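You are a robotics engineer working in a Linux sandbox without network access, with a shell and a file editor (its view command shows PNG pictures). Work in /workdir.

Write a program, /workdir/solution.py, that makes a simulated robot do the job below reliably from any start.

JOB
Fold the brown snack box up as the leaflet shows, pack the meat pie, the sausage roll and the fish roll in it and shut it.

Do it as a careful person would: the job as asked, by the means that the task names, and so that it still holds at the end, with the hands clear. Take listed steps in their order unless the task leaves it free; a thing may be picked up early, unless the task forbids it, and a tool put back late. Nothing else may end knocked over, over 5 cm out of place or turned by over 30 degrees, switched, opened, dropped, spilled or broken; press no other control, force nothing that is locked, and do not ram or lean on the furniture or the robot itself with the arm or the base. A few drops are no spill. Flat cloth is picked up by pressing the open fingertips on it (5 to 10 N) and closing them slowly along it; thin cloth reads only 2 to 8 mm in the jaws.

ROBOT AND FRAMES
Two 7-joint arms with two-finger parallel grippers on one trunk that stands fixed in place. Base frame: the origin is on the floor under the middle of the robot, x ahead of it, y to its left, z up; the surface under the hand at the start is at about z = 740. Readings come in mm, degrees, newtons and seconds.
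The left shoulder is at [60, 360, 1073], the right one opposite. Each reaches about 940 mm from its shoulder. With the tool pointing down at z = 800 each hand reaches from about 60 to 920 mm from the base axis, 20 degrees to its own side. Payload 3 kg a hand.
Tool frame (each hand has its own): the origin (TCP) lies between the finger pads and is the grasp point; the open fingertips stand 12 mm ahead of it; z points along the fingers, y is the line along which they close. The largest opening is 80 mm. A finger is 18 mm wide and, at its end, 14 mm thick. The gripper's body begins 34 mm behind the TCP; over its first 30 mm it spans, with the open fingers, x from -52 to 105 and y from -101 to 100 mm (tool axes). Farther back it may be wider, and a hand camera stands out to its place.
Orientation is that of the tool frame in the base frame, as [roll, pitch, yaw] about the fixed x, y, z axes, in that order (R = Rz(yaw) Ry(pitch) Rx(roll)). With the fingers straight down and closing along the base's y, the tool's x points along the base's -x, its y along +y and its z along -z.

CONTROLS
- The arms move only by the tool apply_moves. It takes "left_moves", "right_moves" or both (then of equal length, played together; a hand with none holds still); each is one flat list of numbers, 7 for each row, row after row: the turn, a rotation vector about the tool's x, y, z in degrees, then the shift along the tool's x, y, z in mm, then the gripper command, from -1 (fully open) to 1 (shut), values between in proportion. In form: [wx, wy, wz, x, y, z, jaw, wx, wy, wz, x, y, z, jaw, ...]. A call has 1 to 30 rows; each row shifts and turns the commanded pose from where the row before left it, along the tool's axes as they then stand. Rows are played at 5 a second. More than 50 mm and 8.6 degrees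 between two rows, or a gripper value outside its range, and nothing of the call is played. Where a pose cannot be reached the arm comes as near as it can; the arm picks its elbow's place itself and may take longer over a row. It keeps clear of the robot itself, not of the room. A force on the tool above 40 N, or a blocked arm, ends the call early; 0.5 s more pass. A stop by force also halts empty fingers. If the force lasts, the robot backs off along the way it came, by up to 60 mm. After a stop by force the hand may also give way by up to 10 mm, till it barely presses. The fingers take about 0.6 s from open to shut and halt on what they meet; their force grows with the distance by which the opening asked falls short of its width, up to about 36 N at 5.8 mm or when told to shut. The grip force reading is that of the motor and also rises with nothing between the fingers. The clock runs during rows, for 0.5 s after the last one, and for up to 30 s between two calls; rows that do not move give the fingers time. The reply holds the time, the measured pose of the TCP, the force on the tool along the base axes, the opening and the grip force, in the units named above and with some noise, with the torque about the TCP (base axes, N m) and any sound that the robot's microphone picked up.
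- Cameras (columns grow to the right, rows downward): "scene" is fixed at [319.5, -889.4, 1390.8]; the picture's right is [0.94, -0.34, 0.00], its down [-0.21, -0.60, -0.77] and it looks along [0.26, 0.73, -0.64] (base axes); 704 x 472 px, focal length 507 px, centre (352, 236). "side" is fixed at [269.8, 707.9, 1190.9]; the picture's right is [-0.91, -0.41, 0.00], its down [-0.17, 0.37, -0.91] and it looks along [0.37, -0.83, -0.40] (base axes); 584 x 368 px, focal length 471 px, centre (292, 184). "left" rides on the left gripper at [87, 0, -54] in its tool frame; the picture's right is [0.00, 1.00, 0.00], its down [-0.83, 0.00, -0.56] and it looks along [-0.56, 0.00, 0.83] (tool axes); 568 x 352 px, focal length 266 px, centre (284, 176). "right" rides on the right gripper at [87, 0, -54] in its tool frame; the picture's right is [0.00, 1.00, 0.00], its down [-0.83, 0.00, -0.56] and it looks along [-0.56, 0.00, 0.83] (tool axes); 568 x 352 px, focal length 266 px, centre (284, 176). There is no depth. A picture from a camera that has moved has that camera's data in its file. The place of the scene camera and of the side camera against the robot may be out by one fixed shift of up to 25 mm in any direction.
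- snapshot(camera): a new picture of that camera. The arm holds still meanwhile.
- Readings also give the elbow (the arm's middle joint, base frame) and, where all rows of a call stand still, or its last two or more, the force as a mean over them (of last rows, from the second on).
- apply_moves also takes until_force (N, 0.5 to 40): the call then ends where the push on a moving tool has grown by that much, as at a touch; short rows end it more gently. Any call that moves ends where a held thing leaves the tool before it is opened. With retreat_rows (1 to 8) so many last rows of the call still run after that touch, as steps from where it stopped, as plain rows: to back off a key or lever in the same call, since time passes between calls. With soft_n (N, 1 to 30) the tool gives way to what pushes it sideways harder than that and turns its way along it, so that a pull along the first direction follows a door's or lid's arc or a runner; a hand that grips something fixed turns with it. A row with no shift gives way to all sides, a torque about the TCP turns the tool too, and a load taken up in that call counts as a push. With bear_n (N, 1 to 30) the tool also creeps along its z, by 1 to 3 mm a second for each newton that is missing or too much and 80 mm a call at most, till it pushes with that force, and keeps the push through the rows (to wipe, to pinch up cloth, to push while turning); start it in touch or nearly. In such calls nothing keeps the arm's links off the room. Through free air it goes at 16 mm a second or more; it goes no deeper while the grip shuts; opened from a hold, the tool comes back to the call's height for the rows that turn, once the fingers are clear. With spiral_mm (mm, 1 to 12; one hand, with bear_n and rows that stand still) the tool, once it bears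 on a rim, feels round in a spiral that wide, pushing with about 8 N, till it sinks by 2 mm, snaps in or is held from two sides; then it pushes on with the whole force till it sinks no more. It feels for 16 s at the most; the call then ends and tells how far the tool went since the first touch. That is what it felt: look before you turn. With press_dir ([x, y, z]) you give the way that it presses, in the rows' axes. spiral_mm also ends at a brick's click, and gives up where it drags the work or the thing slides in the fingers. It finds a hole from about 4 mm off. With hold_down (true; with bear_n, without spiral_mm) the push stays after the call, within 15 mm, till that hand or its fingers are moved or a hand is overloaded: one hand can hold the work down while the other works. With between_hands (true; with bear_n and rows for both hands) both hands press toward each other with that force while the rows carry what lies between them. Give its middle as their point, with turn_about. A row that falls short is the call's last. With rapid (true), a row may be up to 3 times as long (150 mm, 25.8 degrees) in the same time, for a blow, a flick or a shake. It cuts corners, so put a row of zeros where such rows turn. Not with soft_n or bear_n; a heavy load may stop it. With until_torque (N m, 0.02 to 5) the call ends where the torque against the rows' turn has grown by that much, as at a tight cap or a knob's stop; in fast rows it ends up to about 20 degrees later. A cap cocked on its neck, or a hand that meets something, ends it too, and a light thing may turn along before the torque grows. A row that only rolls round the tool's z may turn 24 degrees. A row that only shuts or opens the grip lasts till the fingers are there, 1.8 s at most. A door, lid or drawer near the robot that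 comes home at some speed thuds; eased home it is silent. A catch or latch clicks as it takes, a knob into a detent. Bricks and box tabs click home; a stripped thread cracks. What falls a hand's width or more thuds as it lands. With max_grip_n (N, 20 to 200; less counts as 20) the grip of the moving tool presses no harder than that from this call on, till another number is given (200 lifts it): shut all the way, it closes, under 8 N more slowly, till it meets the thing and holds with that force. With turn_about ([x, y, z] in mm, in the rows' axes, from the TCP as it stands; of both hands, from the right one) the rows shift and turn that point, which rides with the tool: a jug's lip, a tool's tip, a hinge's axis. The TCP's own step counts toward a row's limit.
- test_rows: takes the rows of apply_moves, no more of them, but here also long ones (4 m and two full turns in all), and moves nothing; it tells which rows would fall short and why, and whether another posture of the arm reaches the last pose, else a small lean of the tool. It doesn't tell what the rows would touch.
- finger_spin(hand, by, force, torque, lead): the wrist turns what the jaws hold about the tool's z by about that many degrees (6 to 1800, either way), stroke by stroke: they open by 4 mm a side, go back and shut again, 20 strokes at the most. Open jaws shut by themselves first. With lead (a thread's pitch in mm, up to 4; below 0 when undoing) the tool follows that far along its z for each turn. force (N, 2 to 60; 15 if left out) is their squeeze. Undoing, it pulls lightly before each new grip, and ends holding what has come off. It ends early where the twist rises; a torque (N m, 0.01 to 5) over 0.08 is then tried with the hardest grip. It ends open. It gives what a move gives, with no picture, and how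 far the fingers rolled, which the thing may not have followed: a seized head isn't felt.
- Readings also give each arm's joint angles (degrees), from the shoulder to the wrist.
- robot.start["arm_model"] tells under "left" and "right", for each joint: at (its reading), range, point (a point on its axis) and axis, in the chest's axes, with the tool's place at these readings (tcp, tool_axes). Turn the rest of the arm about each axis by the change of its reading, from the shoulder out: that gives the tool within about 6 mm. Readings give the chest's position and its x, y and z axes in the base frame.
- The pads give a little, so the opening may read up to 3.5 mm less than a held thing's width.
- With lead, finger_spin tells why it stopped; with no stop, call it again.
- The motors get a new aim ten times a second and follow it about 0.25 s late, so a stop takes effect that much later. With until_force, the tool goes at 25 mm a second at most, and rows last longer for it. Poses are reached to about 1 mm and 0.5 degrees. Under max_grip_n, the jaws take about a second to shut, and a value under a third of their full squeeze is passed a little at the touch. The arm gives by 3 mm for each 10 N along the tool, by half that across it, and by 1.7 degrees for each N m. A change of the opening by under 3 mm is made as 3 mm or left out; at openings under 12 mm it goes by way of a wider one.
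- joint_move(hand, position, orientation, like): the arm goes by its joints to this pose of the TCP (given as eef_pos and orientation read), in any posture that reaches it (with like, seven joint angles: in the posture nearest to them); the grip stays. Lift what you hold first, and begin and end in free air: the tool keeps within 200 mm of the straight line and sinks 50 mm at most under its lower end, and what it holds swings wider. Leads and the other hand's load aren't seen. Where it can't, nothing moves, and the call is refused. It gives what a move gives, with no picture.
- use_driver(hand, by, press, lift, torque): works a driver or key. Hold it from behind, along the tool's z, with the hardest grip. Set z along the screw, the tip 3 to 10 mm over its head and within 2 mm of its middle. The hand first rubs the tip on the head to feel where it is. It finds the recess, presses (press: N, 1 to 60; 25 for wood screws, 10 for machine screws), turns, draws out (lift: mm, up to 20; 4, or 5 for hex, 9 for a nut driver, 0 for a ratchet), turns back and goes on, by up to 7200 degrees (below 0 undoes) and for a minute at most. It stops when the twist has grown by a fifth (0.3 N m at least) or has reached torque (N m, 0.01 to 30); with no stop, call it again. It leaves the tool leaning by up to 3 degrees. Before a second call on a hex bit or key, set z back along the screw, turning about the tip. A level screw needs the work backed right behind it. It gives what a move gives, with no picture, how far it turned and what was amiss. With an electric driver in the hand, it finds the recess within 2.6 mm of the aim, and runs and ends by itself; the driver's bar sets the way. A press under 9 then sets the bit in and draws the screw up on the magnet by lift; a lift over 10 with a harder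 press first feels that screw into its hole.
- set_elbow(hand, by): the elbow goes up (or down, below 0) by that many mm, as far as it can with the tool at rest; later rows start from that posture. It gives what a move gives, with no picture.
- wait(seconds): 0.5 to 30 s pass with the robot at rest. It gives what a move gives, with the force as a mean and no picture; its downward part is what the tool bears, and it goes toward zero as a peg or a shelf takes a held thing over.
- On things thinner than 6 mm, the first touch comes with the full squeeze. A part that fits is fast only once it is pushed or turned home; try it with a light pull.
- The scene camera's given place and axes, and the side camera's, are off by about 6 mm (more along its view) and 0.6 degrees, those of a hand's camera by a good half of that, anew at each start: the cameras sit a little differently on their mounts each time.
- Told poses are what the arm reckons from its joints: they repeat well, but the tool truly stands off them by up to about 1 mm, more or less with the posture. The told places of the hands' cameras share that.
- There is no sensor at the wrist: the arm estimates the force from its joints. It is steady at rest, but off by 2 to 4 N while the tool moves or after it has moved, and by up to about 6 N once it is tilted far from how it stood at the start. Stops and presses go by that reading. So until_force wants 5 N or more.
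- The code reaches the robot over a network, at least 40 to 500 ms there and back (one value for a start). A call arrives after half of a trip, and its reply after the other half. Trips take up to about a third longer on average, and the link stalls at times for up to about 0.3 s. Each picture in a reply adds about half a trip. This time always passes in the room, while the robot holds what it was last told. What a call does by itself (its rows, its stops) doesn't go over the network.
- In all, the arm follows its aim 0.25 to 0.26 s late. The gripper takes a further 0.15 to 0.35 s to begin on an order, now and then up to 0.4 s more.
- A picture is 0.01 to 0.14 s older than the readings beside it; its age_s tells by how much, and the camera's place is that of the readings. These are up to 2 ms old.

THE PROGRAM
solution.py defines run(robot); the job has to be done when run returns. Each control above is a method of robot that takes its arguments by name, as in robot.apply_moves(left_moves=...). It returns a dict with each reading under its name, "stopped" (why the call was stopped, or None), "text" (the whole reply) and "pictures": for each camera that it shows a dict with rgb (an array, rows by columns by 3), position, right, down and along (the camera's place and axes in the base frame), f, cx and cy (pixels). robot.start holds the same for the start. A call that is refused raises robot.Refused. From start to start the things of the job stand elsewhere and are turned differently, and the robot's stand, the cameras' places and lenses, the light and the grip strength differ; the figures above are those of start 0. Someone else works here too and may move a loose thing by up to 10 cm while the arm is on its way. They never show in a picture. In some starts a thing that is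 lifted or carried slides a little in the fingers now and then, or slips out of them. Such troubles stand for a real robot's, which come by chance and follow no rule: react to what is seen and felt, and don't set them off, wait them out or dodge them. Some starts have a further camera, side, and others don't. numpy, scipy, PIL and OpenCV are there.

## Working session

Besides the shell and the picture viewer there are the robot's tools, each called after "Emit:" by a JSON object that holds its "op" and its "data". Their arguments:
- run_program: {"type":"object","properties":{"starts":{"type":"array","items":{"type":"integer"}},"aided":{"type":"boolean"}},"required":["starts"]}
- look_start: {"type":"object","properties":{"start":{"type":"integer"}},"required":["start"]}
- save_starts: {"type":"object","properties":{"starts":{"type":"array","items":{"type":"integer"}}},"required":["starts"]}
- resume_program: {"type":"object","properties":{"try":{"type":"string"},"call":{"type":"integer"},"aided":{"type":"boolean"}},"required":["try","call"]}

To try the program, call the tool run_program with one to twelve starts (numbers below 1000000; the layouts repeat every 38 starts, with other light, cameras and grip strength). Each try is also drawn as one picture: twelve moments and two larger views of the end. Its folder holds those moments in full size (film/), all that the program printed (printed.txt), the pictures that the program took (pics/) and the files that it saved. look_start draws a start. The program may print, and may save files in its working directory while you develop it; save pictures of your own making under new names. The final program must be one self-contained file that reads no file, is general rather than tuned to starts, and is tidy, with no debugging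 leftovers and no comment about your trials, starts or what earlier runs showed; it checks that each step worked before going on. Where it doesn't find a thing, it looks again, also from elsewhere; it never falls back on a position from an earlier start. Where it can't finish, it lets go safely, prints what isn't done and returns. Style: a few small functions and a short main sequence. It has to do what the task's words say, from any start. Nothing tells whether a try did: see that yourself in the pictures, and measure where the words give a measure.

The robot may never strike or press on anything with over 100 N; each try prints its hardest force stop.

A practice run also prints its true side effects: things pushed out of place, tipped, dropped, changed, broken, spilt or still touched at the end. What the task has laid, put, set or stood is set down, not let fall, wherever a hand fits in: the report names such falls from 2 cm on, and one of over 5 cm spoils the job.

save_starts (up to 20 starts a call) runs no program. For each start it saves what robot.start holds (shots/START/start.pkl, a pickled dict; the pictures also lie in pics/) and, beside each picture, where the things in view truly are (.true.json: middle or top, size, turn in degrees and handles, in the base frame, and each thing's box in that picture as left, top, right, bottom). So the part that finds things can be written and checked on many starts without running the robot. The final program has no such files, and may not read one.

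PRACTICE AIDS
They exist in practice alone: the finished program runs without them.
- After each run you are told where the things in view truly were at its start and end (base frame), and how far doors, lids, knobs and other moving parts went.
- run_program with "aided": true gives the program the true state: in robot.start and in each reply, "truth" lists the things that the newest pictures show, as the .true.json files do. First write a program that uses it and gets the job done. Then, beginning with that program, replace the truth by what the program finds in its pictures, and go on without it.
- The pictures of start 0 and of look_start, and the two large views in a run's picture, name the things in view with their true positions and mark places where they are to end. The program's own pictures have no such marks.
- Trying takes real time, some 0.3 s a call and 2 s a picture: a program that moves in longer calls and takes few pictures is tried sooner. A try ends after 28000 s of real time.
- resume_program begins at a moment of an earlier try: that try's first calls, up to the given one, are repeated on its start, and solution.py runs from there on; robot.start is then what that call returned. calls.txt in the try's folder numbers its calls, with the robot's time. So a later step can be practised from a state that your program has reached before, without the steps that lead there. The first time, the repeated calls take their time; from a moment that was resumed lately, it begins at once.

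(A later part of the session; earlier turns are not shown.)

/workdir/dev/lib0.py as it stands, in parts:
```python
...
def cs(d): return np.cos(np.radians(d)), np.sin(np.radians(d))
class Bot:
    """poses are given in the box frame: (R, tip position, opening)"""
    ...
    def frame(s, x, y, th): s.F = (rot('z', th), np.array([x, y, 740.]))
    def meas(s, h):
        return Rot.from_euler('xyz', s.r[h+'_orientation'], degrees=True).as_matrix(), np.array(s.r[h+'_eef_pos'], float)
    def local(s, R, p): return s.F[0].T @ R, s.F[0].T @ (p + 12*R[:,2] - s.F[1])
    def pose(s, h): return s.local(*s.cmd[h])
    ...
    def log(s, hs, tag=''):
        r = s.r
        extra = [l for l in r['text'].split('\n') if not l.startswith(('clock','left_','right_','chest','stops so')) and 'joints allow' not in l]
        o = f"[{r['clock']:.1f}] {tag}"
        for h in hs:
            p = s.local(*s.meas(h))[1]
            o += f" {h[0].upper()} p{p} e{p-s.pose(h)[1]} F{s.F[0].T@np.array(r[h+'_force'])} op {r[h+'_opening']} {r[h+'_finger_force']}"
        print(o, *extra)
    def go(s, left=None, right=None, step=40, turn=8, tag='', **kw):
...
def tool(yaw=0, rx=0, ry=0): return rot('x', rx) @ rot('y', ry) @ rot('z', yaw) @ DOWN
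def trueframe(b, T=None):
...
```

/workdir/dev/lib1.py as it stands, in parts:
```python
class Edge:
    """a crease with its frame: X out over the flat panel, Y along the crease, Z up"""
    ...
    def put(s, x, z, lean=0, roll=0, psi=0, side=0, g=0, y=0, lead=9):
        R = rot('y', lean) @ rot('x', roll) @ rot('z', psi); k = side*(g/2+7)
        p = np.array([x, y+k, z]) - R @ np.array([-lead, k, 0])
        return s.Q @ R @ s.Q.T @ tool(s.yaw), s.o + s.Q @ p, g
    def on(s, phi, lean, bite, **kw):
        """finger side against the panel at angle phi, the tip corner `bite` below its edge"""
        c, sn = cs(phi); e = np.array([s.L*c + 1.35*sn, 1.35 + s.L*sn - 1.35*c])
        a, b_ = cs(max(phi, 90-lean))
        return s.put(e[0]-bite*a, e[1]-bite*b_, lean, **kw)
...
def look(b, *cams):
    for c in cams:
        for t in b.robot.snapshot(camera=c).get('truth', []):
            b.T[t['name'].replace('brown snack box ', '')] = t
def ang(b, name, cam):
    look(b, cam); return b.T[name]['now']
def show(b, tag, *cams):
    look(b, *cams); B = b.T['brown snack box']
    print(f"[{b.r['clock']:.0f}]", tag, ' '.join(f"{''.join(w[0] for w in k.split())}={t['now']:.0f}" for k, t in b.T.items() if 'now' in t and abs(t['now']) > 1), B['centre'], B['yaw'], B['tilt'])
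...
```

View /workdir/dev/t.png

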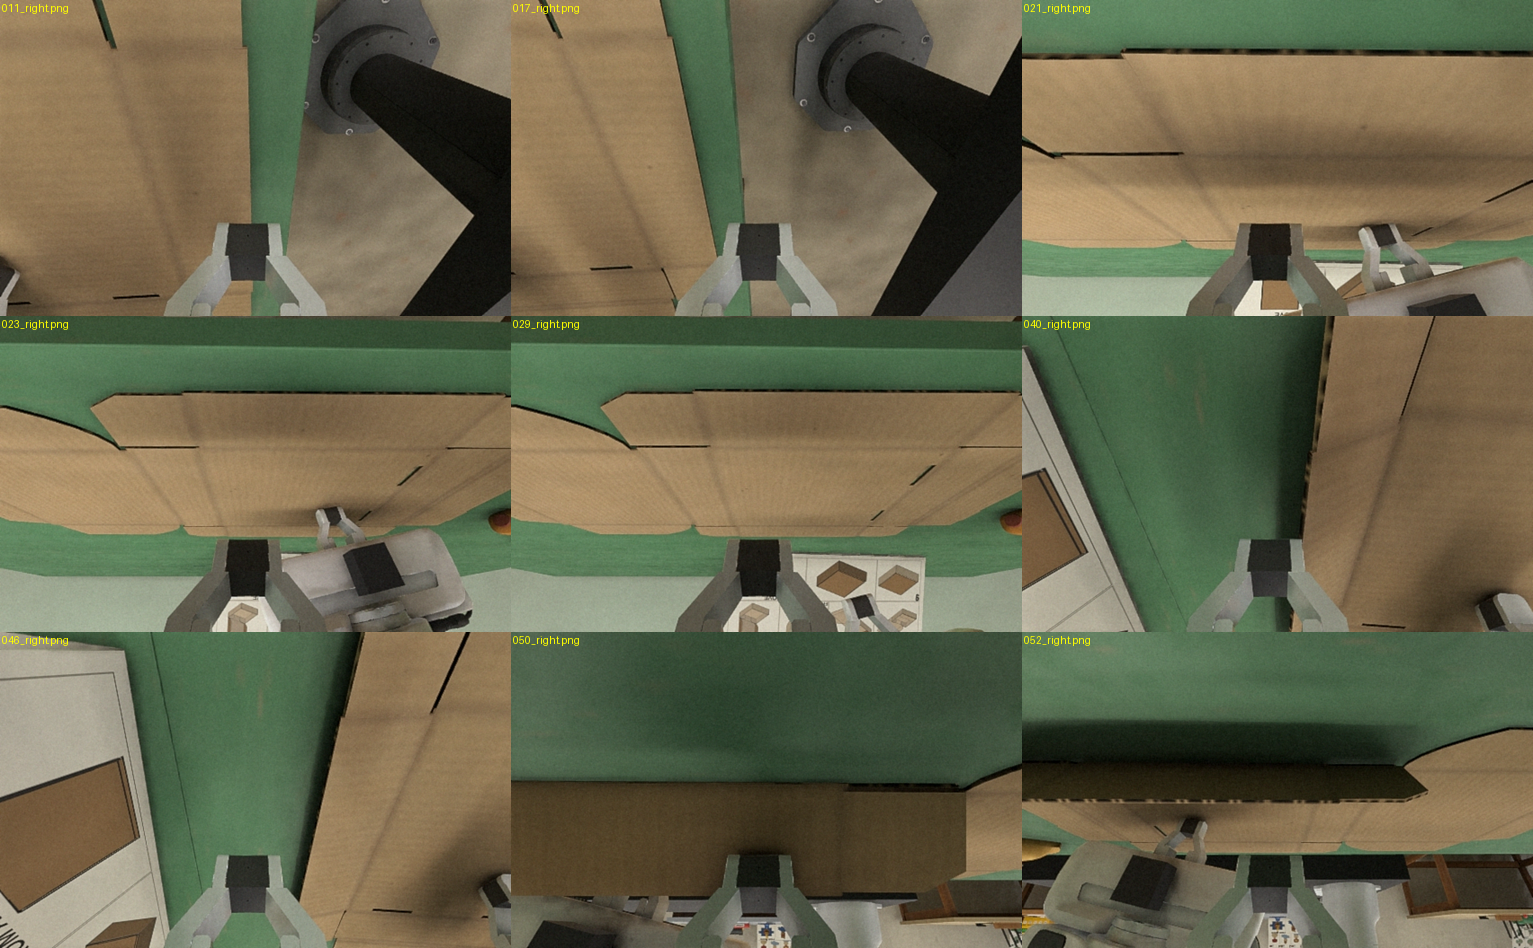

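```bash
cd /workdir; cat > dev/e11.py <<'E'
def run(robot):
    b = Bot(robot); b.frame(546.8, -108.8, -0.6)
    E = Edge(91.5, -55, 0, 180, 53.2); h = 'right'
    lo = 15
    for top, t in ((70, 0), (70, 0), (70, 5), (70, 20), (110, 0), (110, 2), (110, 5), (110, 20)):
        b.go(**{h: [E.on(a, 25, 7 if a < 30 else 10) for a in list(range(lo, top, 10))+[top]]}, step=12)
        a0 = ang(b, 'left side', h); f = []
        for i in range(0, t, 5):
            r = robot.wait(seconds=min(5, t)); f.append(r['right_force'])
        a1 = ang(b, 'left side', h)
        lo = 15 if top < 80 else 35
        b.go(**{h: [E.on(a, 25, 7 if a < 30 else 10) for a in range(top, lo-1, -5)][::2]+[E.on(lo, 25, 7)]}, step=12)
        a2 = ang(b, 'left side', h); robot.wait(seconds=2)
        print(top, t, 'held', a0, a1, 'rest', a2, ang(b, 'left side', h), f)
E
cat dev/lib0.py dev/lib1.py dev/e11.py > solution.py
```

```text
(no output)
```

Emit:
{"op": "resume_program", "data": {"try": "020_start18", "call": 37, "aided": true}}

```text
start 18: the program ran to its end; ended at 192 s after 67 calls; force stops 0; side effects: snack box is still touched; picture: runs/021_start18/film.png
truly, at the start (base frame, mm): brown snack box middle [546.0, -108.0, 741.0], turned 180.0 degrees; meat pie middle [449.0, 214.0, 753.0], turned 61.0 degrees; brown snack box inside top [546.0, -110.0, 743.0], turned 180.0 degrees; sausage roll middle [597.0, 192.0, 753.0], turned 77.0 degrees; fish roll middle [654.0, 291.0, 752.0], turned 3.0 degrees; brown snack box right side middle [428.0, -107.0, 741.0], turned to 0.0 degrees (shut 90.0, open 0.0); brown snack box front wall middle [547.0, 15.0, 741.0], turned to -0.0 degrees (shut 90.0, open 0.0); brown snack box right front ear middle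 [429.0, 15.0, 741.0], turned to -0.0 degrees (shut 90.0, open 0.0); brown snack box back wall middle [545.0, -231.0, 741.0], turned to -0.0 degrees (shut 90.0, open 0.0); brown snack box inner wall middle [547.0, 75.0, 741.0], turned to -0.0 degrees (shut 90.0, open 0.0); brown snack box wall top middle [547.0, 45.0, 741.0], turned to -0.0 degrees (shut 90.0, open 0.0); brown snack box left side middle [664.0, -109.0, 741.0], turned to 0.0 degrees (shut 90.0, open 0.0); brown snack box right back ear middle [427.0, -230.0, 741.0], turned to 0.0 degrees (shut 90.0, open 0.0); brown snack box left front ear middle [665.0, 14.0, 741.0], turned to -0.0 degrees (shut 90.0, open 0.0); brown snack box left back ear middle [663.0, -231.0, 741.0], turned to 0.0 degrees (shut 90.0, open 0.0); brown snack box lid middle [544.0, -349.0, 741.0], turned to 0.0 degrees (shut 90.0, open 0.0)
truly, at the end (base frame, mm): brown snack box middle [546.0, -110.0, 741.0], turned 178.0 degrees; meat pie middle [449.0, 214.0, 753.0], turned 61.0 degrees; brown snack box inside top [545.0, -111.0, 743.0], turned 178.0 degrees; sausage roll middle [597.0, 192.0, 753.0], turned 77.0 degrees; fish roll middle [654.0, 291.0, 752.0], turned 3.0 degrees; brown snack box left side middle [650.0, -113.0, 765.0], turned to 60.8 degrees (shut 90.0, open 0.0); brown snack box left back ear middle [646.0, -236.0, 765.0], turned to 0.0 degrees (shut 90.0, open 0.0); brown snack box front wall middle [550.0, 14.0, 741.0], turned to 0.0 degrees (shut 90.0, open 0.0); brown snack box right side middle [427.0, -105.0, 742.0], turned to 0.0 degrees (shut 90.0, open 0.0); brown snack box wall top middle [551.0, 44.0, 742.0], turned to -0.0 degrees (shut 90.0, open 0.0); brown snack box right front ear middle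 [432.0, 17.0, 742.0], turned to 0.0 degrees (shut 90.0, open 0.0); brown snack box left front ear middle [654.0, 9.0, 765.0], turned to 0.0 degrees (shut 90.0, open 0.0); brown snack box inner wall middle [552.0, 73.0, 742.0], turned to -0.0 degrees (shut 90.0, open 0.0); brown snack box back wall middle [541.0, -233.0, 741.0], turned to 0.0 degrees (shut 90.0, open 0.0); brown snack box right back ear middle [423.0, -228.0, 742.0], turned to 0.0 degrees (shut 90.0, open 0.0); brown snack box left lid wing middle [645.0, -358.0, 742.0], turned to 0.0 degrees (shut 90.0, open 0.0)
truly, parts that move: brown snack box right side turns from 90 (shut) to 0 (open) degrees: 0 at the start, 0 to 0 on the way, 0 at the end; brown snack box front wall turns from 90 (shut) to 0 (open) degrees: -0 at the start, -0 to -0 on the way, 0 at the end; brown snack box right front ear turns from 90 (shut) to 0 (open) degrees: -0 at the start, -0 to -0 on the way, 0 at the end; brown snack box back wall turns from 90 (shut) to 0 (open) degrees: -0 at the start, -0 to -0 on the way, 0 at the end; brown snack box inner wall turns from 90 (shut) to 0 (open) degrees: -0 at the start, -0 to -0 on the way, -0 at the end; brown snack box wall top turns from 90 (shut) to 0 (open) degrees: -0 at the start, -0 to -0 on the way, -0 at the end; brown snack box left side turns from 90 (shut) to 0 (open) degrees: 0 at the start, 0 to 104.5 on the way, 60.8 at the end; brown snack box right back ear turns from 90 (shut) to 0 (open) degrees: 0 at the start, 0 to 0 on the way, 0 at the end
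70 0 held 65.5 65.5 rest 31.5 31.5 []
70 0 held 66.4 66.4 rest 33.7 33.6 []
70 5 held 66.2 66.2 rest 36.8 36.8 [[4.5, 1.6, 0.3]]
70 20 held 66.3 66.2 rest 37.3 37.3 [[4.0, -0.3, 0.2], [4.0, -0.5, 0.3], [4.0, -0.5, 0.1], [3.9, -0.4, -0.1]]
110 0 held 104.5 104.5 rest 52.9 52.9 []
110 2 held 104.1 104.1 rest 58.6 58.6 [[3.9, 2.2, 2.3]]
110 5 held 104.5 104.5 rest 60.8 60.8 [[4.6, 0.5, 2.9]]
110 20 held 103.8 103.8 rest 60.8 60.8 [[3.4, 1.3, 4.1], [3.2, 1.2, 4.0], [3.1, 1.1, 3.9], [3.0, 1.1, 3.9]]
```

```bash
cd /workdir; cat > dev/e11.py <<'E'
def run(robot):
    b = Bot(robot); b.frame(546.2, -109, -1.2)
    E = Edge(91.5, -55, 0, 180, 53.2); h = 'right'
    b.go(right=[E.on(a, 25, 12) for a in range(120, 136, 5)], step=5); show(b, '135', h)
    R, p = b.pose('left'); b.go(left=[(R, p+[0, 0, 30]), (R, p+[0, 100, 130])])
    b.go(right=[E.on(a, 25-(a-135)*0.7, 14) for a in range(140, 171, 5)], step=3); show(b, '170', h); b.log([h])
    robot.wait(seconds=8); show(b, '170', h)
    b.go(right=[E.on(a, 25-max(0, a-135)*0.7, 14) for a in range(160, 29, -10)], step=10); show(b, 'rest', h, 'scene')
    robot.wait(seconds=10); show(b, 'rest', h, 'scene')
E
cat dev/lib0.py dev/lib1.py dev/e11.py > solution.py
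```

```text
(no output)
```

Emit:
{"op": "resume_program", "data": {"try": "020_start18", "call": 38, "aided": true}}

```text
start 18: the program ran to its end; ended at 106 s after 13 calls; force stops 0; side effects: none; picture: runs/022_start18/film.png
truly, at the start (base frame, mm): brown snack box middle [546.0, -108.0, 741.0], turned 180.0 degrees; meat pie middle [449.0, 214.0, 753.0], turned 61.0 degrees; brown snack box inside top [546.0, -110.0, 743.0], turned 180.0 degrees; sausage roll middle [597.0, 192.0, 753.0], turned 77.0 degrees; fish roll middle [654.0, 291.0, 752.0], turned 3.0 degrees; brown snack box right side middle [428.0, -107.0, 741.0], turned to 0.0 degrees (shut 90.0, open 0.0); brown snack box front wall middle [547.0, 15.0, 741.0], turned to -0.0 degrees (shut 90.0, open 0.0); brown snack box right front ear middle [429.0, 15.0, 741.0], turned to -0.0 degrees (shut 90.0, open 0.0); brown snack box back wall middle [545.0, -231.0, 741.0], turned to -0.0 degrees (shut 90.0, open 0.0); brown snack box inner wall middle [547.0, 75.0, 741.0], turned to -0.0 degrees (shut 90.0, open 0.0); brown snack box wall top middle [547.0, 45.0, 741.0], turned to -0.0 degrees (shut 90.0, open 0.0); brown snack box left side middle [664.0, -109.0, 741.0], turned to 0.0 degrees (shut 90.0, open 0.0); brown snack box right back ear middle [427.0, -230.0, 741.0], turned to 0.0 degrees (shut 90.0, open 0.0); brown snack box left front ear middle [665.0, 14.0, 741.0], turned to -0.0 degrees (shut 90.0, open 0.0); brown snack box left back ear middle [663.0, -231.0, 741.0], turned to 0.0 degrees (shut 90.0, open 0.0); brown snack box lid middle [544.0, -349.0, 741.0], turned to 0.0 degrees (shut 90.0, open 0.0)
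truly, at the end (base frame, mm): brown snack box middle [538.0, -110.0, 742.0], turned 179.0 degrees; meat pie middle [449.0, 214.0, 753.0], turned 61.0 degrees; brown snack box inside top [538.0, -112.0, 743.0], turned 179.0 degrees; sausage roll middle [597.0, 192.0, 753.0], turned 77.0 degrees; fish roll middle [654.0, 291.0, 752.0], turned 3.0 degrees; brown snack box left back ear middle [641.0, -231.0, 769.0], turned to -29.4 degrees (shut 90.0, open 0.0); brown snack box left side middle [629.0, -112.0, 768.0], turned to 92.5 degrees (shut 90.0, open 0.0); brown snack box wall top middle [541.0, 43.0, 742.0], turned to -0.0 degrees (shut 90.0, open 0.0); brown snack box front wall middle [540.0, 13.0, 742.0], turned to 0.0 degrees (shut 90.0, open 0.0); brown snack box inner wall middle [541.0, 72.0, 742.0], turned to -0.0 degrees (shut 90.0, open 0.0); brown snack box left front ear middle [645.0, 7.0, 769.0], turned to -30.1 degrees (shut 90.0, open 0.0); brown snack box back wall middle [537.0, -234.0, 742.0], turned to -0.0 degrees (shut 90.0, open 0.0); brown snack box right front ear middle [422.0, 14.0, 742.0], turned to 0.0 degrees (shut 90.0, open 0.0); brown snack box left lid wing middle [643.0, -357.0, 742.0], turned to 0.0 degrees (shut 90.0, open 0.0); brown snack box right side middle [420.0, -109.0, 742.0], turned to 0.1 degrees (shut 90.0, open 0.0); brown snack box lid middle [535.0, -352.0, 741.0], turned to 0.0 degrees (shut 90.0, open 0.0)
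truly, parts that move: brown snack box right side turns from 90 (shut) to 0 (open) degrees: 0 at the start, 0 to 0.1 on the way, 0.1 at the end; brown snack box front wall turns from 90 (shut) to 0 (open) degrees: -0 at the start, -0 to 0.1 on the way, 0 at the end; brown snack box right front ear turns from 90 (shut) to 0 (open) degrees: -0 at the start, -0 to -0 on the way, 0 at the end; brown snack box back wall turns from 90 (shut) to 0 (open) degrees: -0 at the start, -0 to 0.2 on the way, -0 at the end; brown snack box inner wall turns from 90 (shut) to 0 (open) degrees: -0 at the start, -0 to -0 on the way, -0 at the end; brown snack box wall top turns from 90 (shut) to 0 (open) degrees: -0 at the start, -0 to -0 on the way, -0 at the end; brown snack box left side turns from 90 (shut) to 0 (open) degrees: 0 at the start, 0 to 156.1 on the way, 92.5 at the end; brown snack box right back ear turns from 90 (shut) to 0 (open) degrees: 0 at the start, 0 to 0.1 on the way, 0.1 at the end
[77] 135 ls=134 [546.0, -109.0, 741.0] 179.0 0
[83] 170 ls=147 lbe=-20 lfe=-20 [544.0, -109.0, 741.0] 179.0 0
[82.6]  R p[ 66.5 -54.5  22.4] e[ 4.3  0.5 13. ] F[ 9.  -3.5 32.1] op 0.0 21.1
[83] 170 ls=156 lbe=-56 lfe=-58 [544.0, -109.0, 741.0] 179.0 0
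[95] rest ls=92 lbe=-29 lfe=-30 [538.0, -110.0, 742.0] 179.0 0
[95] rest ls=92 lbe=-29 lfe=-30 [538.0, -110.0, 742.0] 179.0 0
```

```bash
cd /workdir; cat > dev/e8.py <<'E'
def run(robot):
    b = Bot(robot); trueframe(b); b.strict = False
    RH = tool(180, rx=-12)
    E = Edge(-91.5, -30, 180, 90, 53.2)
    b.go(left=[(tool(-90), [40, 250, 220], 0), (RH, [25, 30, 90], 0)], right=E.put(60, 60, lead=14))
    F = lambda h: np.round(b.F[0].T @ np.array(b.r[h+'_force']), 0)
    er = lambda h: b.local(*b.meas(h))[1]-b.pose(h)[1]
    for press, lean, bite, dz in ((8, -3, 7, 0.3), (8, -3, 11, 0.3), (8, -7, 11, 0.3), (8, -7, 11, 1.5), (8, 0, 11, 1), (10, -12, 11, 1), (6, -5, 14, 1)):
        L = E.L; h = 'right'
        b.T = {}; look(b, 'scene', 'right'); 
        import io, contextlib
        with contextlib.redirect_stdout(io.StringIO()): trueframe(b, b.T)
        b.go(left=(RH, [25, 30, 8], 0), right=E.put(L+4, 3, lean, lead=14))
        b.go(left=(RH, [25, 30, 4.5-press], 0), right=E.put(L+4, -1.5, lean, lead=14), step=0.8)
        z = er(h)[2] - 1.5
        b.go(**{h: [E.put(L+4, z-dz, lean, lead=14), E.put(L-bite, z-dz, lean, lead=14)]}, step=0.8)
        print('case', press, lean, bite, dz, 'z', round(z, 1), 'R', F(h), er(h), 'L', F('left'), er('left'))
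        out = []
        for a in (4, 11):
            c, s_ = cs(a)
            b.go(right=E.put((L-bite)*c, z+L*s_, lean, lead=14), step=2); out.append(ang(b, 'right side', h))
        print('   ', out, 'R', F(h), er(h), 'L', F('left'), er('left'))
        b.go(right=E.put(L+2, 8, lean, lead=14), step=3)
        b.go(left=(RH, [25, 30, 14], 0), right=E.put(L+10, 14, lean, lead=14), step=5)
E
cat dev/lib0.py dev/lib1.py dev/e8.py > solution.py
```

```text
(no output)
```

Emit:
{"op": "run_program", "data": {"starts": [18], "aided": true}}

```text
start 18: the program ran to its end; ended at 114 s after 78 calls; force stops 5, the hardest at 40 N; side effects: none; picture: runs/023_start18/film.png
truly, at the start (base frame, mm): brown snack box middle [546.0, -108.0, 741.0], turned 180.0 degrees; meat pie middle [449.0, 214.0, 753.0], turned 61.0 degrees; brown snack box inside top [546.0, -110.0, 743.0], turned 180.0 degrees; sausage roll middle [597.0, 192.0, 753.0], turned 77.0 degrees; fish roll middle [654.0, 291.0, 752.0], turned 3.0 degrees; brown snack box right side middle [428.0, -107.0, 741.0], turned to 0.0 degrees (shut 90.0, open 0.0); brown snack box front wall middle [547.0, 15.0, 741.0], turned to -0.0 degrees (shut 90.0, open 0.0); brown snack box right front ear middle [429.0, 15.0, 741.0], turned to -0.0 degrees (shut 90.0, open 0.0); brown snack box back wall middle [545.0, -231.0, 741.0], turned to -0.0 degrees (shut 90.0, open 0.0); brown snack box inner wall middle [547.0, 75.0, 741.0], turned to -0.0 degrees (shut 90.0, open 0.0); brown snack box wall top middle [547.0, 45.0, 741.0], turned to -0.0 degrees (shut 90.0, open 0.0); brown snack box left side middle [664.0, -109.0, 741.0], turned to 0.0 degrees (shut 90.0, open 0.0); brown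 snack box right back ear middle [427.0, -230.0, 741.0], turned to 0.0 degrees (shut 90.0, open 0.0); brown snack box left front ear middle [665.0, 14.0, 741.0], turned to -0.0 degrees (shut 90.0, open 0.0); brown snack box left back ear middle [663.0, -231.0, 741.0], turned to 0.0 degrees (shut 90.0, open 0.0); brown snack box lid middle [544.0, -349.0, 741.0], turned to 0.0 degrees (shut 90.0, open 0.0)
truly, at the end (base frame, mm): brown snack box middle [600.0, -103.0, 741.0], turned -174.0 degrees; meat pie middle [449.0, 214.0, 753.0], turned 61.0 degrees; brown snack box inside top [600.0, -105.0, 743.0], turned -174.0 degrees; sausage roll middle [597.0, 192.0, 753.0], turned 77.0 degrees; fish roll middle [654.0, 291.0, 752.0], turned 3.0 degrees; brown snack box right side middle [482.0, -115.0, 742.0], turned to 0.8 degrees (shut 90.0, open 0.0); brown snack box front wall middle [588.0, 20.0, 742.0], turned to 0.0 degrees (shut 90.0, open 0.0); brown snack box left side middle [718.0, -92.0, 742.0], turned to 0.7 degrees (shut 90.0, open 0.0); brown snack box right back ear middle [494.0, -237.0, 742.0], turned to 0.0 degrees (shut 90.0, open 0.0); brown snack box wall top middle [585.0, 49.0, 742.0], turned to 0.0 degrees (shut 90.0, open 0.0); brown snack box left front ear middle [706.0, 30.0, 742.0], turned to 0.1 degrees (shut 90.0, open 0.0); brown snack box inner wall middle [582.0, 79.0, 742.0], turned to -0.0 degrees (shut 90.0, open 0.0); brown snack box back wall middle [612.0, -226.0, 741.0], turned to -0.0 degrees (shut 90.0, open 0.0); brown snack box right front ear middle [471.0, 7.0, 742.0], turned to 0.1 degrees (shut 90.0, open 0.0); brown snack box left back ear middle [729.0, -214.0, 742.0], turned to 0.0 degrees (shut 90.0, open 0.0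); brown snack box right lid wing middle [516.0, -357.0, 742.0], turned to 0.0 degrees (shut 90.0, open 0.0)
truly, parts that move: brown snack box right side turns from 90 (shut) to 0 (open) degrees: 0 at the start, 0 to 8.8 on the way, 0.8 at the end; brown snack box front wall turns from 90 (shut) to 0 (open) degrees: -0 at the start, -0 to 0.1 on the way, 0 at the end; brown snack box right front ear turns from 90 (shut) to 0 (open) degrees: -0 at the start, -0 to 0.1 on the way, 0.1 at the end; brown snack box back wall turns from 90 (shut) to 0 (open) degrees: -0 at the start, -0 to 0.2 on the way, -0 at the end; brown snack box inner wall turns from 90 (shut) to 0 (open) degrees: -0 at the start, -0 to -0 on the way, -0 at the end; brown snack box wall top turns from 90 (shut) to 0 (open) degrees: -0 at the start, -0 to -0 on the way, 0 at the end; brown snack box left side turns from 90 (shut) to 0 (open) degrees: 0 at the start, 0 to 0.7 on the way, 0.7 at the end; brown snack box right back ear turns from 90 (shut) to 0 (open) degrees: 0 at the start, 0 to 0 on the way, 0 at the end
frame [ 546.2 -107.6] -0.5
case 8 -3 7 0.3 z 0.5 R [-10.  -1.   4.] [-4.4 -0.3  0.5] L [ 0.  1. 15.] [ 1.4 -0.3  7.9]
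    [1.9, 8.8] R [-4. -1. -4.] [-3.1 -0.8 -1.8] L [ 2.  1. 14.] [ 2.3 -0.2  8. ]
case 8 -3 11 0.3 z 0.5 R [-19.  -4.  11.] [-6.4 -0.7  0.4] L [ 3.  1. 12.] [2.5 1.5 8.2]
    [0.6, 7.0] R [-7. -5. -2.] [-3.7 -1.4 -3.6] L [ 5.  1. 12.] [3.7 1.7 8.2]
case 8 -7 11 0.3 z 0.5 R [-16.  -1.  11.] [-6.2 -0.5  0.4] L [ 4. -0. 10.] [1.9 2.3 8.5]
    [1.6, 7.4] R [-5. -4. -2.] [-3.6 -1.1 -3.9] L [ 4.  2. 11.] [3.2 2.7 8.4]
[59.8]  R p[-163.4  -29.8    3.9] e[0. 0. 0.] F[-3.8 -1.5 -0.1] op 9.5 0.9 stopped in row 10 (right hand): the force on the tool passed its limit at 40 N (the readings are from after the stop); the commanded pose is now the measured one
case 8 -7 11 1.5 z 0.5 R [-4. -1. -0.] [0. 0. 0.] L [-4.  5. 15.] [0. 0. 0.]
    [0.9, 5.4] R [-2. -2. -3.] [ 2.8 -0.3 -3.4] L [3. 2. 4.] [0.8 0.5 0.5]
[76.8]  R p[-153.2  -30.3    0.9] e[0. 0. 0.] F[-0.2 -0.4 -0.2] op 0.0 0.1 stopped in row 21 (right hand): the force on the tool passed its limit at 40 N (the readings are from after the stop); the commanded pose is now the measured one
case 8 0 11 1 z 0.7 R [-0. -0. -0.] [0. 0. 0.] L [-0.  1.  3.] [0. 0. 0.]
    [2.5, 6.2] R [-2. -3. -3.] [-0.7 -0.5 -1.9] L [3. 2. 4.] [1.9 0.6 0.8]
case 10 -12 11 1 z 0.4 R [-20.  -3.  13.] [-7.1 -0.1  1. ] L [-1.  3. 21.] [ 2.6 -0.3  9.5]
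[94.0]  R p[-153.6  -30.3    3.9] e[0. 0. 0.] F[ 1.4 -0.9  0.2] op 0.0 0.0 stopped in row 3 (left hand): the force on the tool passed its limit at 40 N (the readings are from after the stop); the commanded pose is now the measured one
    [0.3, 6.8] R [-3. -2. -4.] [-1.6 -1.1 -1.6] L [ 4. -0.  4.] [ 1.8  1.9 -1. ]
[97.3]  R p[-148.6  -30.1   11.9] e[0. 0. 0.] F[ 2.2 -0.5 -1.2] op 0.0 0.0 stopped in row 3 (left hand): the force on the tool passed its limit at 40 N (the readings are from after the stop); the commanded pose is now the measured one
[107.7]  R p[-154.3  -31.4    2.1] e[0. 0. 0.] F[-0.5 -0.2  0.6] op 0.0 0.0 stopped in row 21 (left hand): the force on the tool passed its limit at 40 N (the readings are from after the stop); the commanded pose is now the measured one
case 6 -5 14 1 z 0.6 R [-1. -0.  1.] [0. 0. 0.] L [0. 1. 3.] [0. 0. 0.]
    [2.6, 0.8] R [ 1. -1. -0.] [-0.5  0.4 -0.9] L [2. 1. 4.] [-0.2 -0.4  0.1]
```

```bash
cd /workdir; ls; ls dev; cat dev/lib0.py
```

```text
dev
pics
runs
shots
solution.py
start0
e1.py
e10.py
e11.py
e2.py
e3.py
e4.py
e5.py
e6.py
e7.py
e8.py
e9.py
handprof.py
l002.png
l004.png
l007.png
l009.png
l011.png
l014.png
l016.png
l018.png
l021.png
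lib0.py
lib1.py
m_a.png
m_b.png
m_c.png
mont.py
o014.png
o016.png
o018.png
o021.png
ortho.py
summ.py
t.png
t2.png
import numpy as np, pickle, time
from scipy.spatial.transform import Rotation as Rot
np.set_printoptions(precision=1, suppress=True, linewidth=170)
DOWN = np.diag([-1., 1, -1])
CAM = np.array([87., 0, -54])
HANDS = ('left', 'right')
def rot(axis, deg):
    a = np.eye(3)['xyz'.index(axis)] if isinstance(axis, str) else np.array(axis, float)/np.linalg.norm(axis)
    return Rot.from_rotvec(a*np.radians(deg)).as_matrix()
def jaw(mm): return float(np.clip(1-mm/40, -1, 1))
def cs(d): return np.cos(np.radians(d)), np.sin(np.radians(d))
class Bot:
    """poses are given in the box frame: (R, tip position, opening)"""
    def __init__(s, robot):
        s.robot = robot; s.r = robot.start
        s.open = {h: (0 if s.r[h+'_opening']<6 else round(s.r[h+'_opening'])) for h in HANDS}
        s.cmd = {h: s.meas(h) for h in HANDS}
        s.F = (np.eye(3), np.zeros(3)); s.T = {}; s.verbose = False; s.strict = True
    def frame(s, x, y, th): s.F = (rot('z', th), np.array([x, y, 740.]))
    def meas(s, h):
        return Rot.from_euler('xyz', s.r[h+'_orientation'], degrees=True).as_matrix(), np.array(s.r[h+'_eef_pos'], float)
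    def local(s, R, p): return s.F[0].T @ R, s.F[0].T @ (p + 12*R[:,2] - s.F[1])
    def pose(s, h): return s.local(*s.cmd[h])
    def world(s, R, p):
        R = s.F[0] @ R
        return R, s.F[0] @ np.array(p, float) + s.F[1] - 12*R[:,2]
    def plan(s, ways, step, turn):
        cur = dict(s.cmd); op = dict(s.open); out = []
        for i in range(max(len(w) for w in ways.values())):
            seg = {}; n = 1
            for h, way in ways.items():
                w_ = way[min(i, len(way)-1)]
                R1, p1 = s.world(w_[0], w_[1]); R0, p0 = cur[h]
                w = Rot.from_matrix(R0.T @ R1).as_rotvec()
                n = int(max(n, np.ceil(np.linalg.norm(p1-p0)/step-1e-6), np.ceil(np.degrees(np.linalg.norm(w))/turn-1e-6)))
                seg[h] = (R0, p0, w, p1, w_[2] if len(w_) > 2 else op[h]); cur[h] = (R1, p1); op[h] = seg[h][4]
            for k in range(1, n+1):
                out.append({h: (R0 @ Rot.from_rotvec(w*k/n).as_matrix(), p0+(p1-p0)*k/n, o) for h, (R0, p0, w, p1, o) in seg.items()})
        return out
    def rows(s, chunk):
        args = {}
        for h in chunk[0]:
            R0, p0 = s.cmd[h]; rows = []
            for c in chunk:
                R, p, o = c[h]
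                rows += list(Rot.from_matrix(R0.T @ R).as_rotvec(degrees=True)) + list(R0.T @ (p-p0)) + [jaw(o)]
                R0, p0 = R, p
            args[h+'_moves'] = [float(v) for v in rows]
        return args
    def log(s, hs, tag=''):
        r = s.r
        extra = [l for l in r['text'].split('\n') if not l.startswith(('clock','left_','right_','chest','stops so')) and 'joints allow' not in l]
        o = f"[{r['clock']:.1f}] {tag}"
        for h in hs:
            p = s.local(*s.meas(h))[1]
            o += f" {h[0].upper()} p{p} e{p-s.pose(h)[1]} F{s.F[0].T@np.array(r[h+'_force'])} op {r[h+'_opening']} {r[h+'_finger_force']}"
        print(o, *extra)
    def go(s, left=None, right=None, step=40, turn=8, tag='', **kw):
        ways = {h: ([w] if isinstance(w, tuple) else w) for h, w in (('left', left), ('right', right)) if w is not None}
        plan = s.plan(ways, step, turn)
        for i in range(0, len(plan), 30):
            chunk = plan[i:i+30]
            s.r = s.robot.apply_moves(**s.rows(chunk), **kw)
            t = s.r['text']; bad = False
            for h in ways:
                s.cmd[h] = chunk[-1][h][:2]; s.open[h] = chunk[-1][h][2]
            if s.r['stopped'] or 'hand out of reach' in t or 'bear_n' in kw or 'soft_n' in kw or 'now the measured' in t:
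                s.cmd = {h: s.meas(h) for h in HANDS}; bad = True
            if bad: break
        if bad or s.verbose or 'heard' in t or 'click' in t: s.log(ways, tag)
        if bad and s.strict: raise SystemExit
        return s.r
    def test(s, left=None, right=None):
        ways = {h: ([w] if isinstance(w, tuple) else w) for h, w in (('left', left), ('right', right)) if w is not None}
        r = s.robot.test_rows(**s.rows(s.plan(ways, 1e4, 1e4)))
        print('TEST', r['text'])
    def still(s, h, n=3, op=None, **kw):
        R, p = s.pose(h)
        return s.go(**{h: [(R, p, s.open[h] if op is None else op)]*n}, **kw)
    def truth(s, *cams):
        T = {}
        for c in cams or ('scene',):
            for t in s.robot.snapshot(camera=c).get('truth', []): T[t['name'].replace('brown snack box ', '')] = t
        s.T.update(T)
        print('    T', {''.join(w[0] for w in k.split()): t['now'] for k, t in T.items() if 'now' in t and abs(t['now']) > 0.6}, [T['brown snack box'][k] for k in ('centre','yaw','tilt')] if 'brown snack box' in T else None)
        return T
    def reframe(s):
        T = s.T; c = np.array(T['brown snack box']['centre'][:2]); s.frame(c[0], c[1], T['brown snack box']['yaw']-180)
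def tool(yaw=0, rx=0, ry=0): return rot('x', rx) @ rot('y', ry) @ rot('z', yaw) @ DOWN
def trueframe(b, T=None):
    T = T or {t['name'].replace('brown snack box ', ''): t for t in b.robot.start['truth']}
    c = np.array(T['brown snack box']['centre'][:2], float)
    ref = {'lid': (0,-241.3), 'back wall': (0,-123.3), 'front wall': (0,123.4), 'right side': (-118.1,0), 'left side': (118.1,0), 'lid flap': (0,-354.6), 'inner wall': (0,182.6)}
    piv = {'back wall': (0,-96.5), 'front wall': (0,96.5), 'right side': (-91.5,0), 'left side': (91.5,0)}
    A = [(0,0)]; B = [c]
    for k, v in piv.items():
        if k in T: A.append(v); B.append(T[k]['pivot'][:2])
    if 'lid' in T and abs(T['lid']['now'])<3 and abs(T.get('back wall',{'now':0})['now'])<3: A.append(ref['lid']); B.append(T['lid']['centre'][:2])
    A = np.array(A, float); B = np.array(B, float); a = A-A.mean(0); bb = B-B.mean(0)
    th = np.degrees(np.arctan2((a[:,0]*bb[:,1]-a[:,1]*bb[:,0]).sum(), (a*bb).sum())) if len(A) > 2 else (T['brown snack box']['yaw'])%360-180
    o = B.mean(0) - rot('z', th)[:2,:2] @ A.mean(0)
    b.frame(o[0], o[1], th); print('frame', o, round(th,1))
class Crease:
    """frame on a crease: X points out over the flat panel, Z up"""
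    def __init__(s, x, y, psi): s.o = np.array([x, y, 0.]); s.Q = rot('z', psi); s.psi = psi
    def at(s, yaw, lean, p, *g):
        # yaw in the box frame; lean>0 tips the tool's top outward
        return (s.Q @ rot('y', lean) @ s.Q.T @ tool(yaw), s.o + s.Q @ np.array(p, float), *g)
def pinch(b, h, C, yaw, L, t0, a, tmax=27, press=7):
    def P(tau, g, xin, z=2.7):
        c, s_ = cs(tau); k = g/2+10
        return C.at(yaw, -tau, [xin + k*c, 0, z + k*s_], g)
    g0 = min(80, L + a - 10 + 7)
    b.go(**{h: P(t0, g0, -a, 20)})
    b.go(**{h: P(t0, g0, -a, 6)}, step=5)
    b.go(**{h: P(t0, g0, -a, 2.7-press)}, step=0.8)
    R, p = b.pose(h)
    g1 = L + a - 10 - 4
    b.go(**{h: [(R, p, g) for g in np.repeat(np.linspace(g0, g1, 4)[1:], 2)]})
    x1 = -a + (g0-g1)/2
    way = []
    for t in np.arange(3, tmax+1, 3):
        c, s_ = cs(t); d = a*(1-c) + L - np.sqrt(L*L-(a*s_)**2)
        g = g1 - 3*np.ceil(d/3-0.2)
        way.append(P(t, g, x1, 2.7-press))
    b.go(**{h: way}); b.truth(h)
    R, p = b.pose(h)
    b.go(**{h: [(R, p+[0,0,15])]}, step=3)
    b.go(**{h: P(0, g0, -a, 60)})
```

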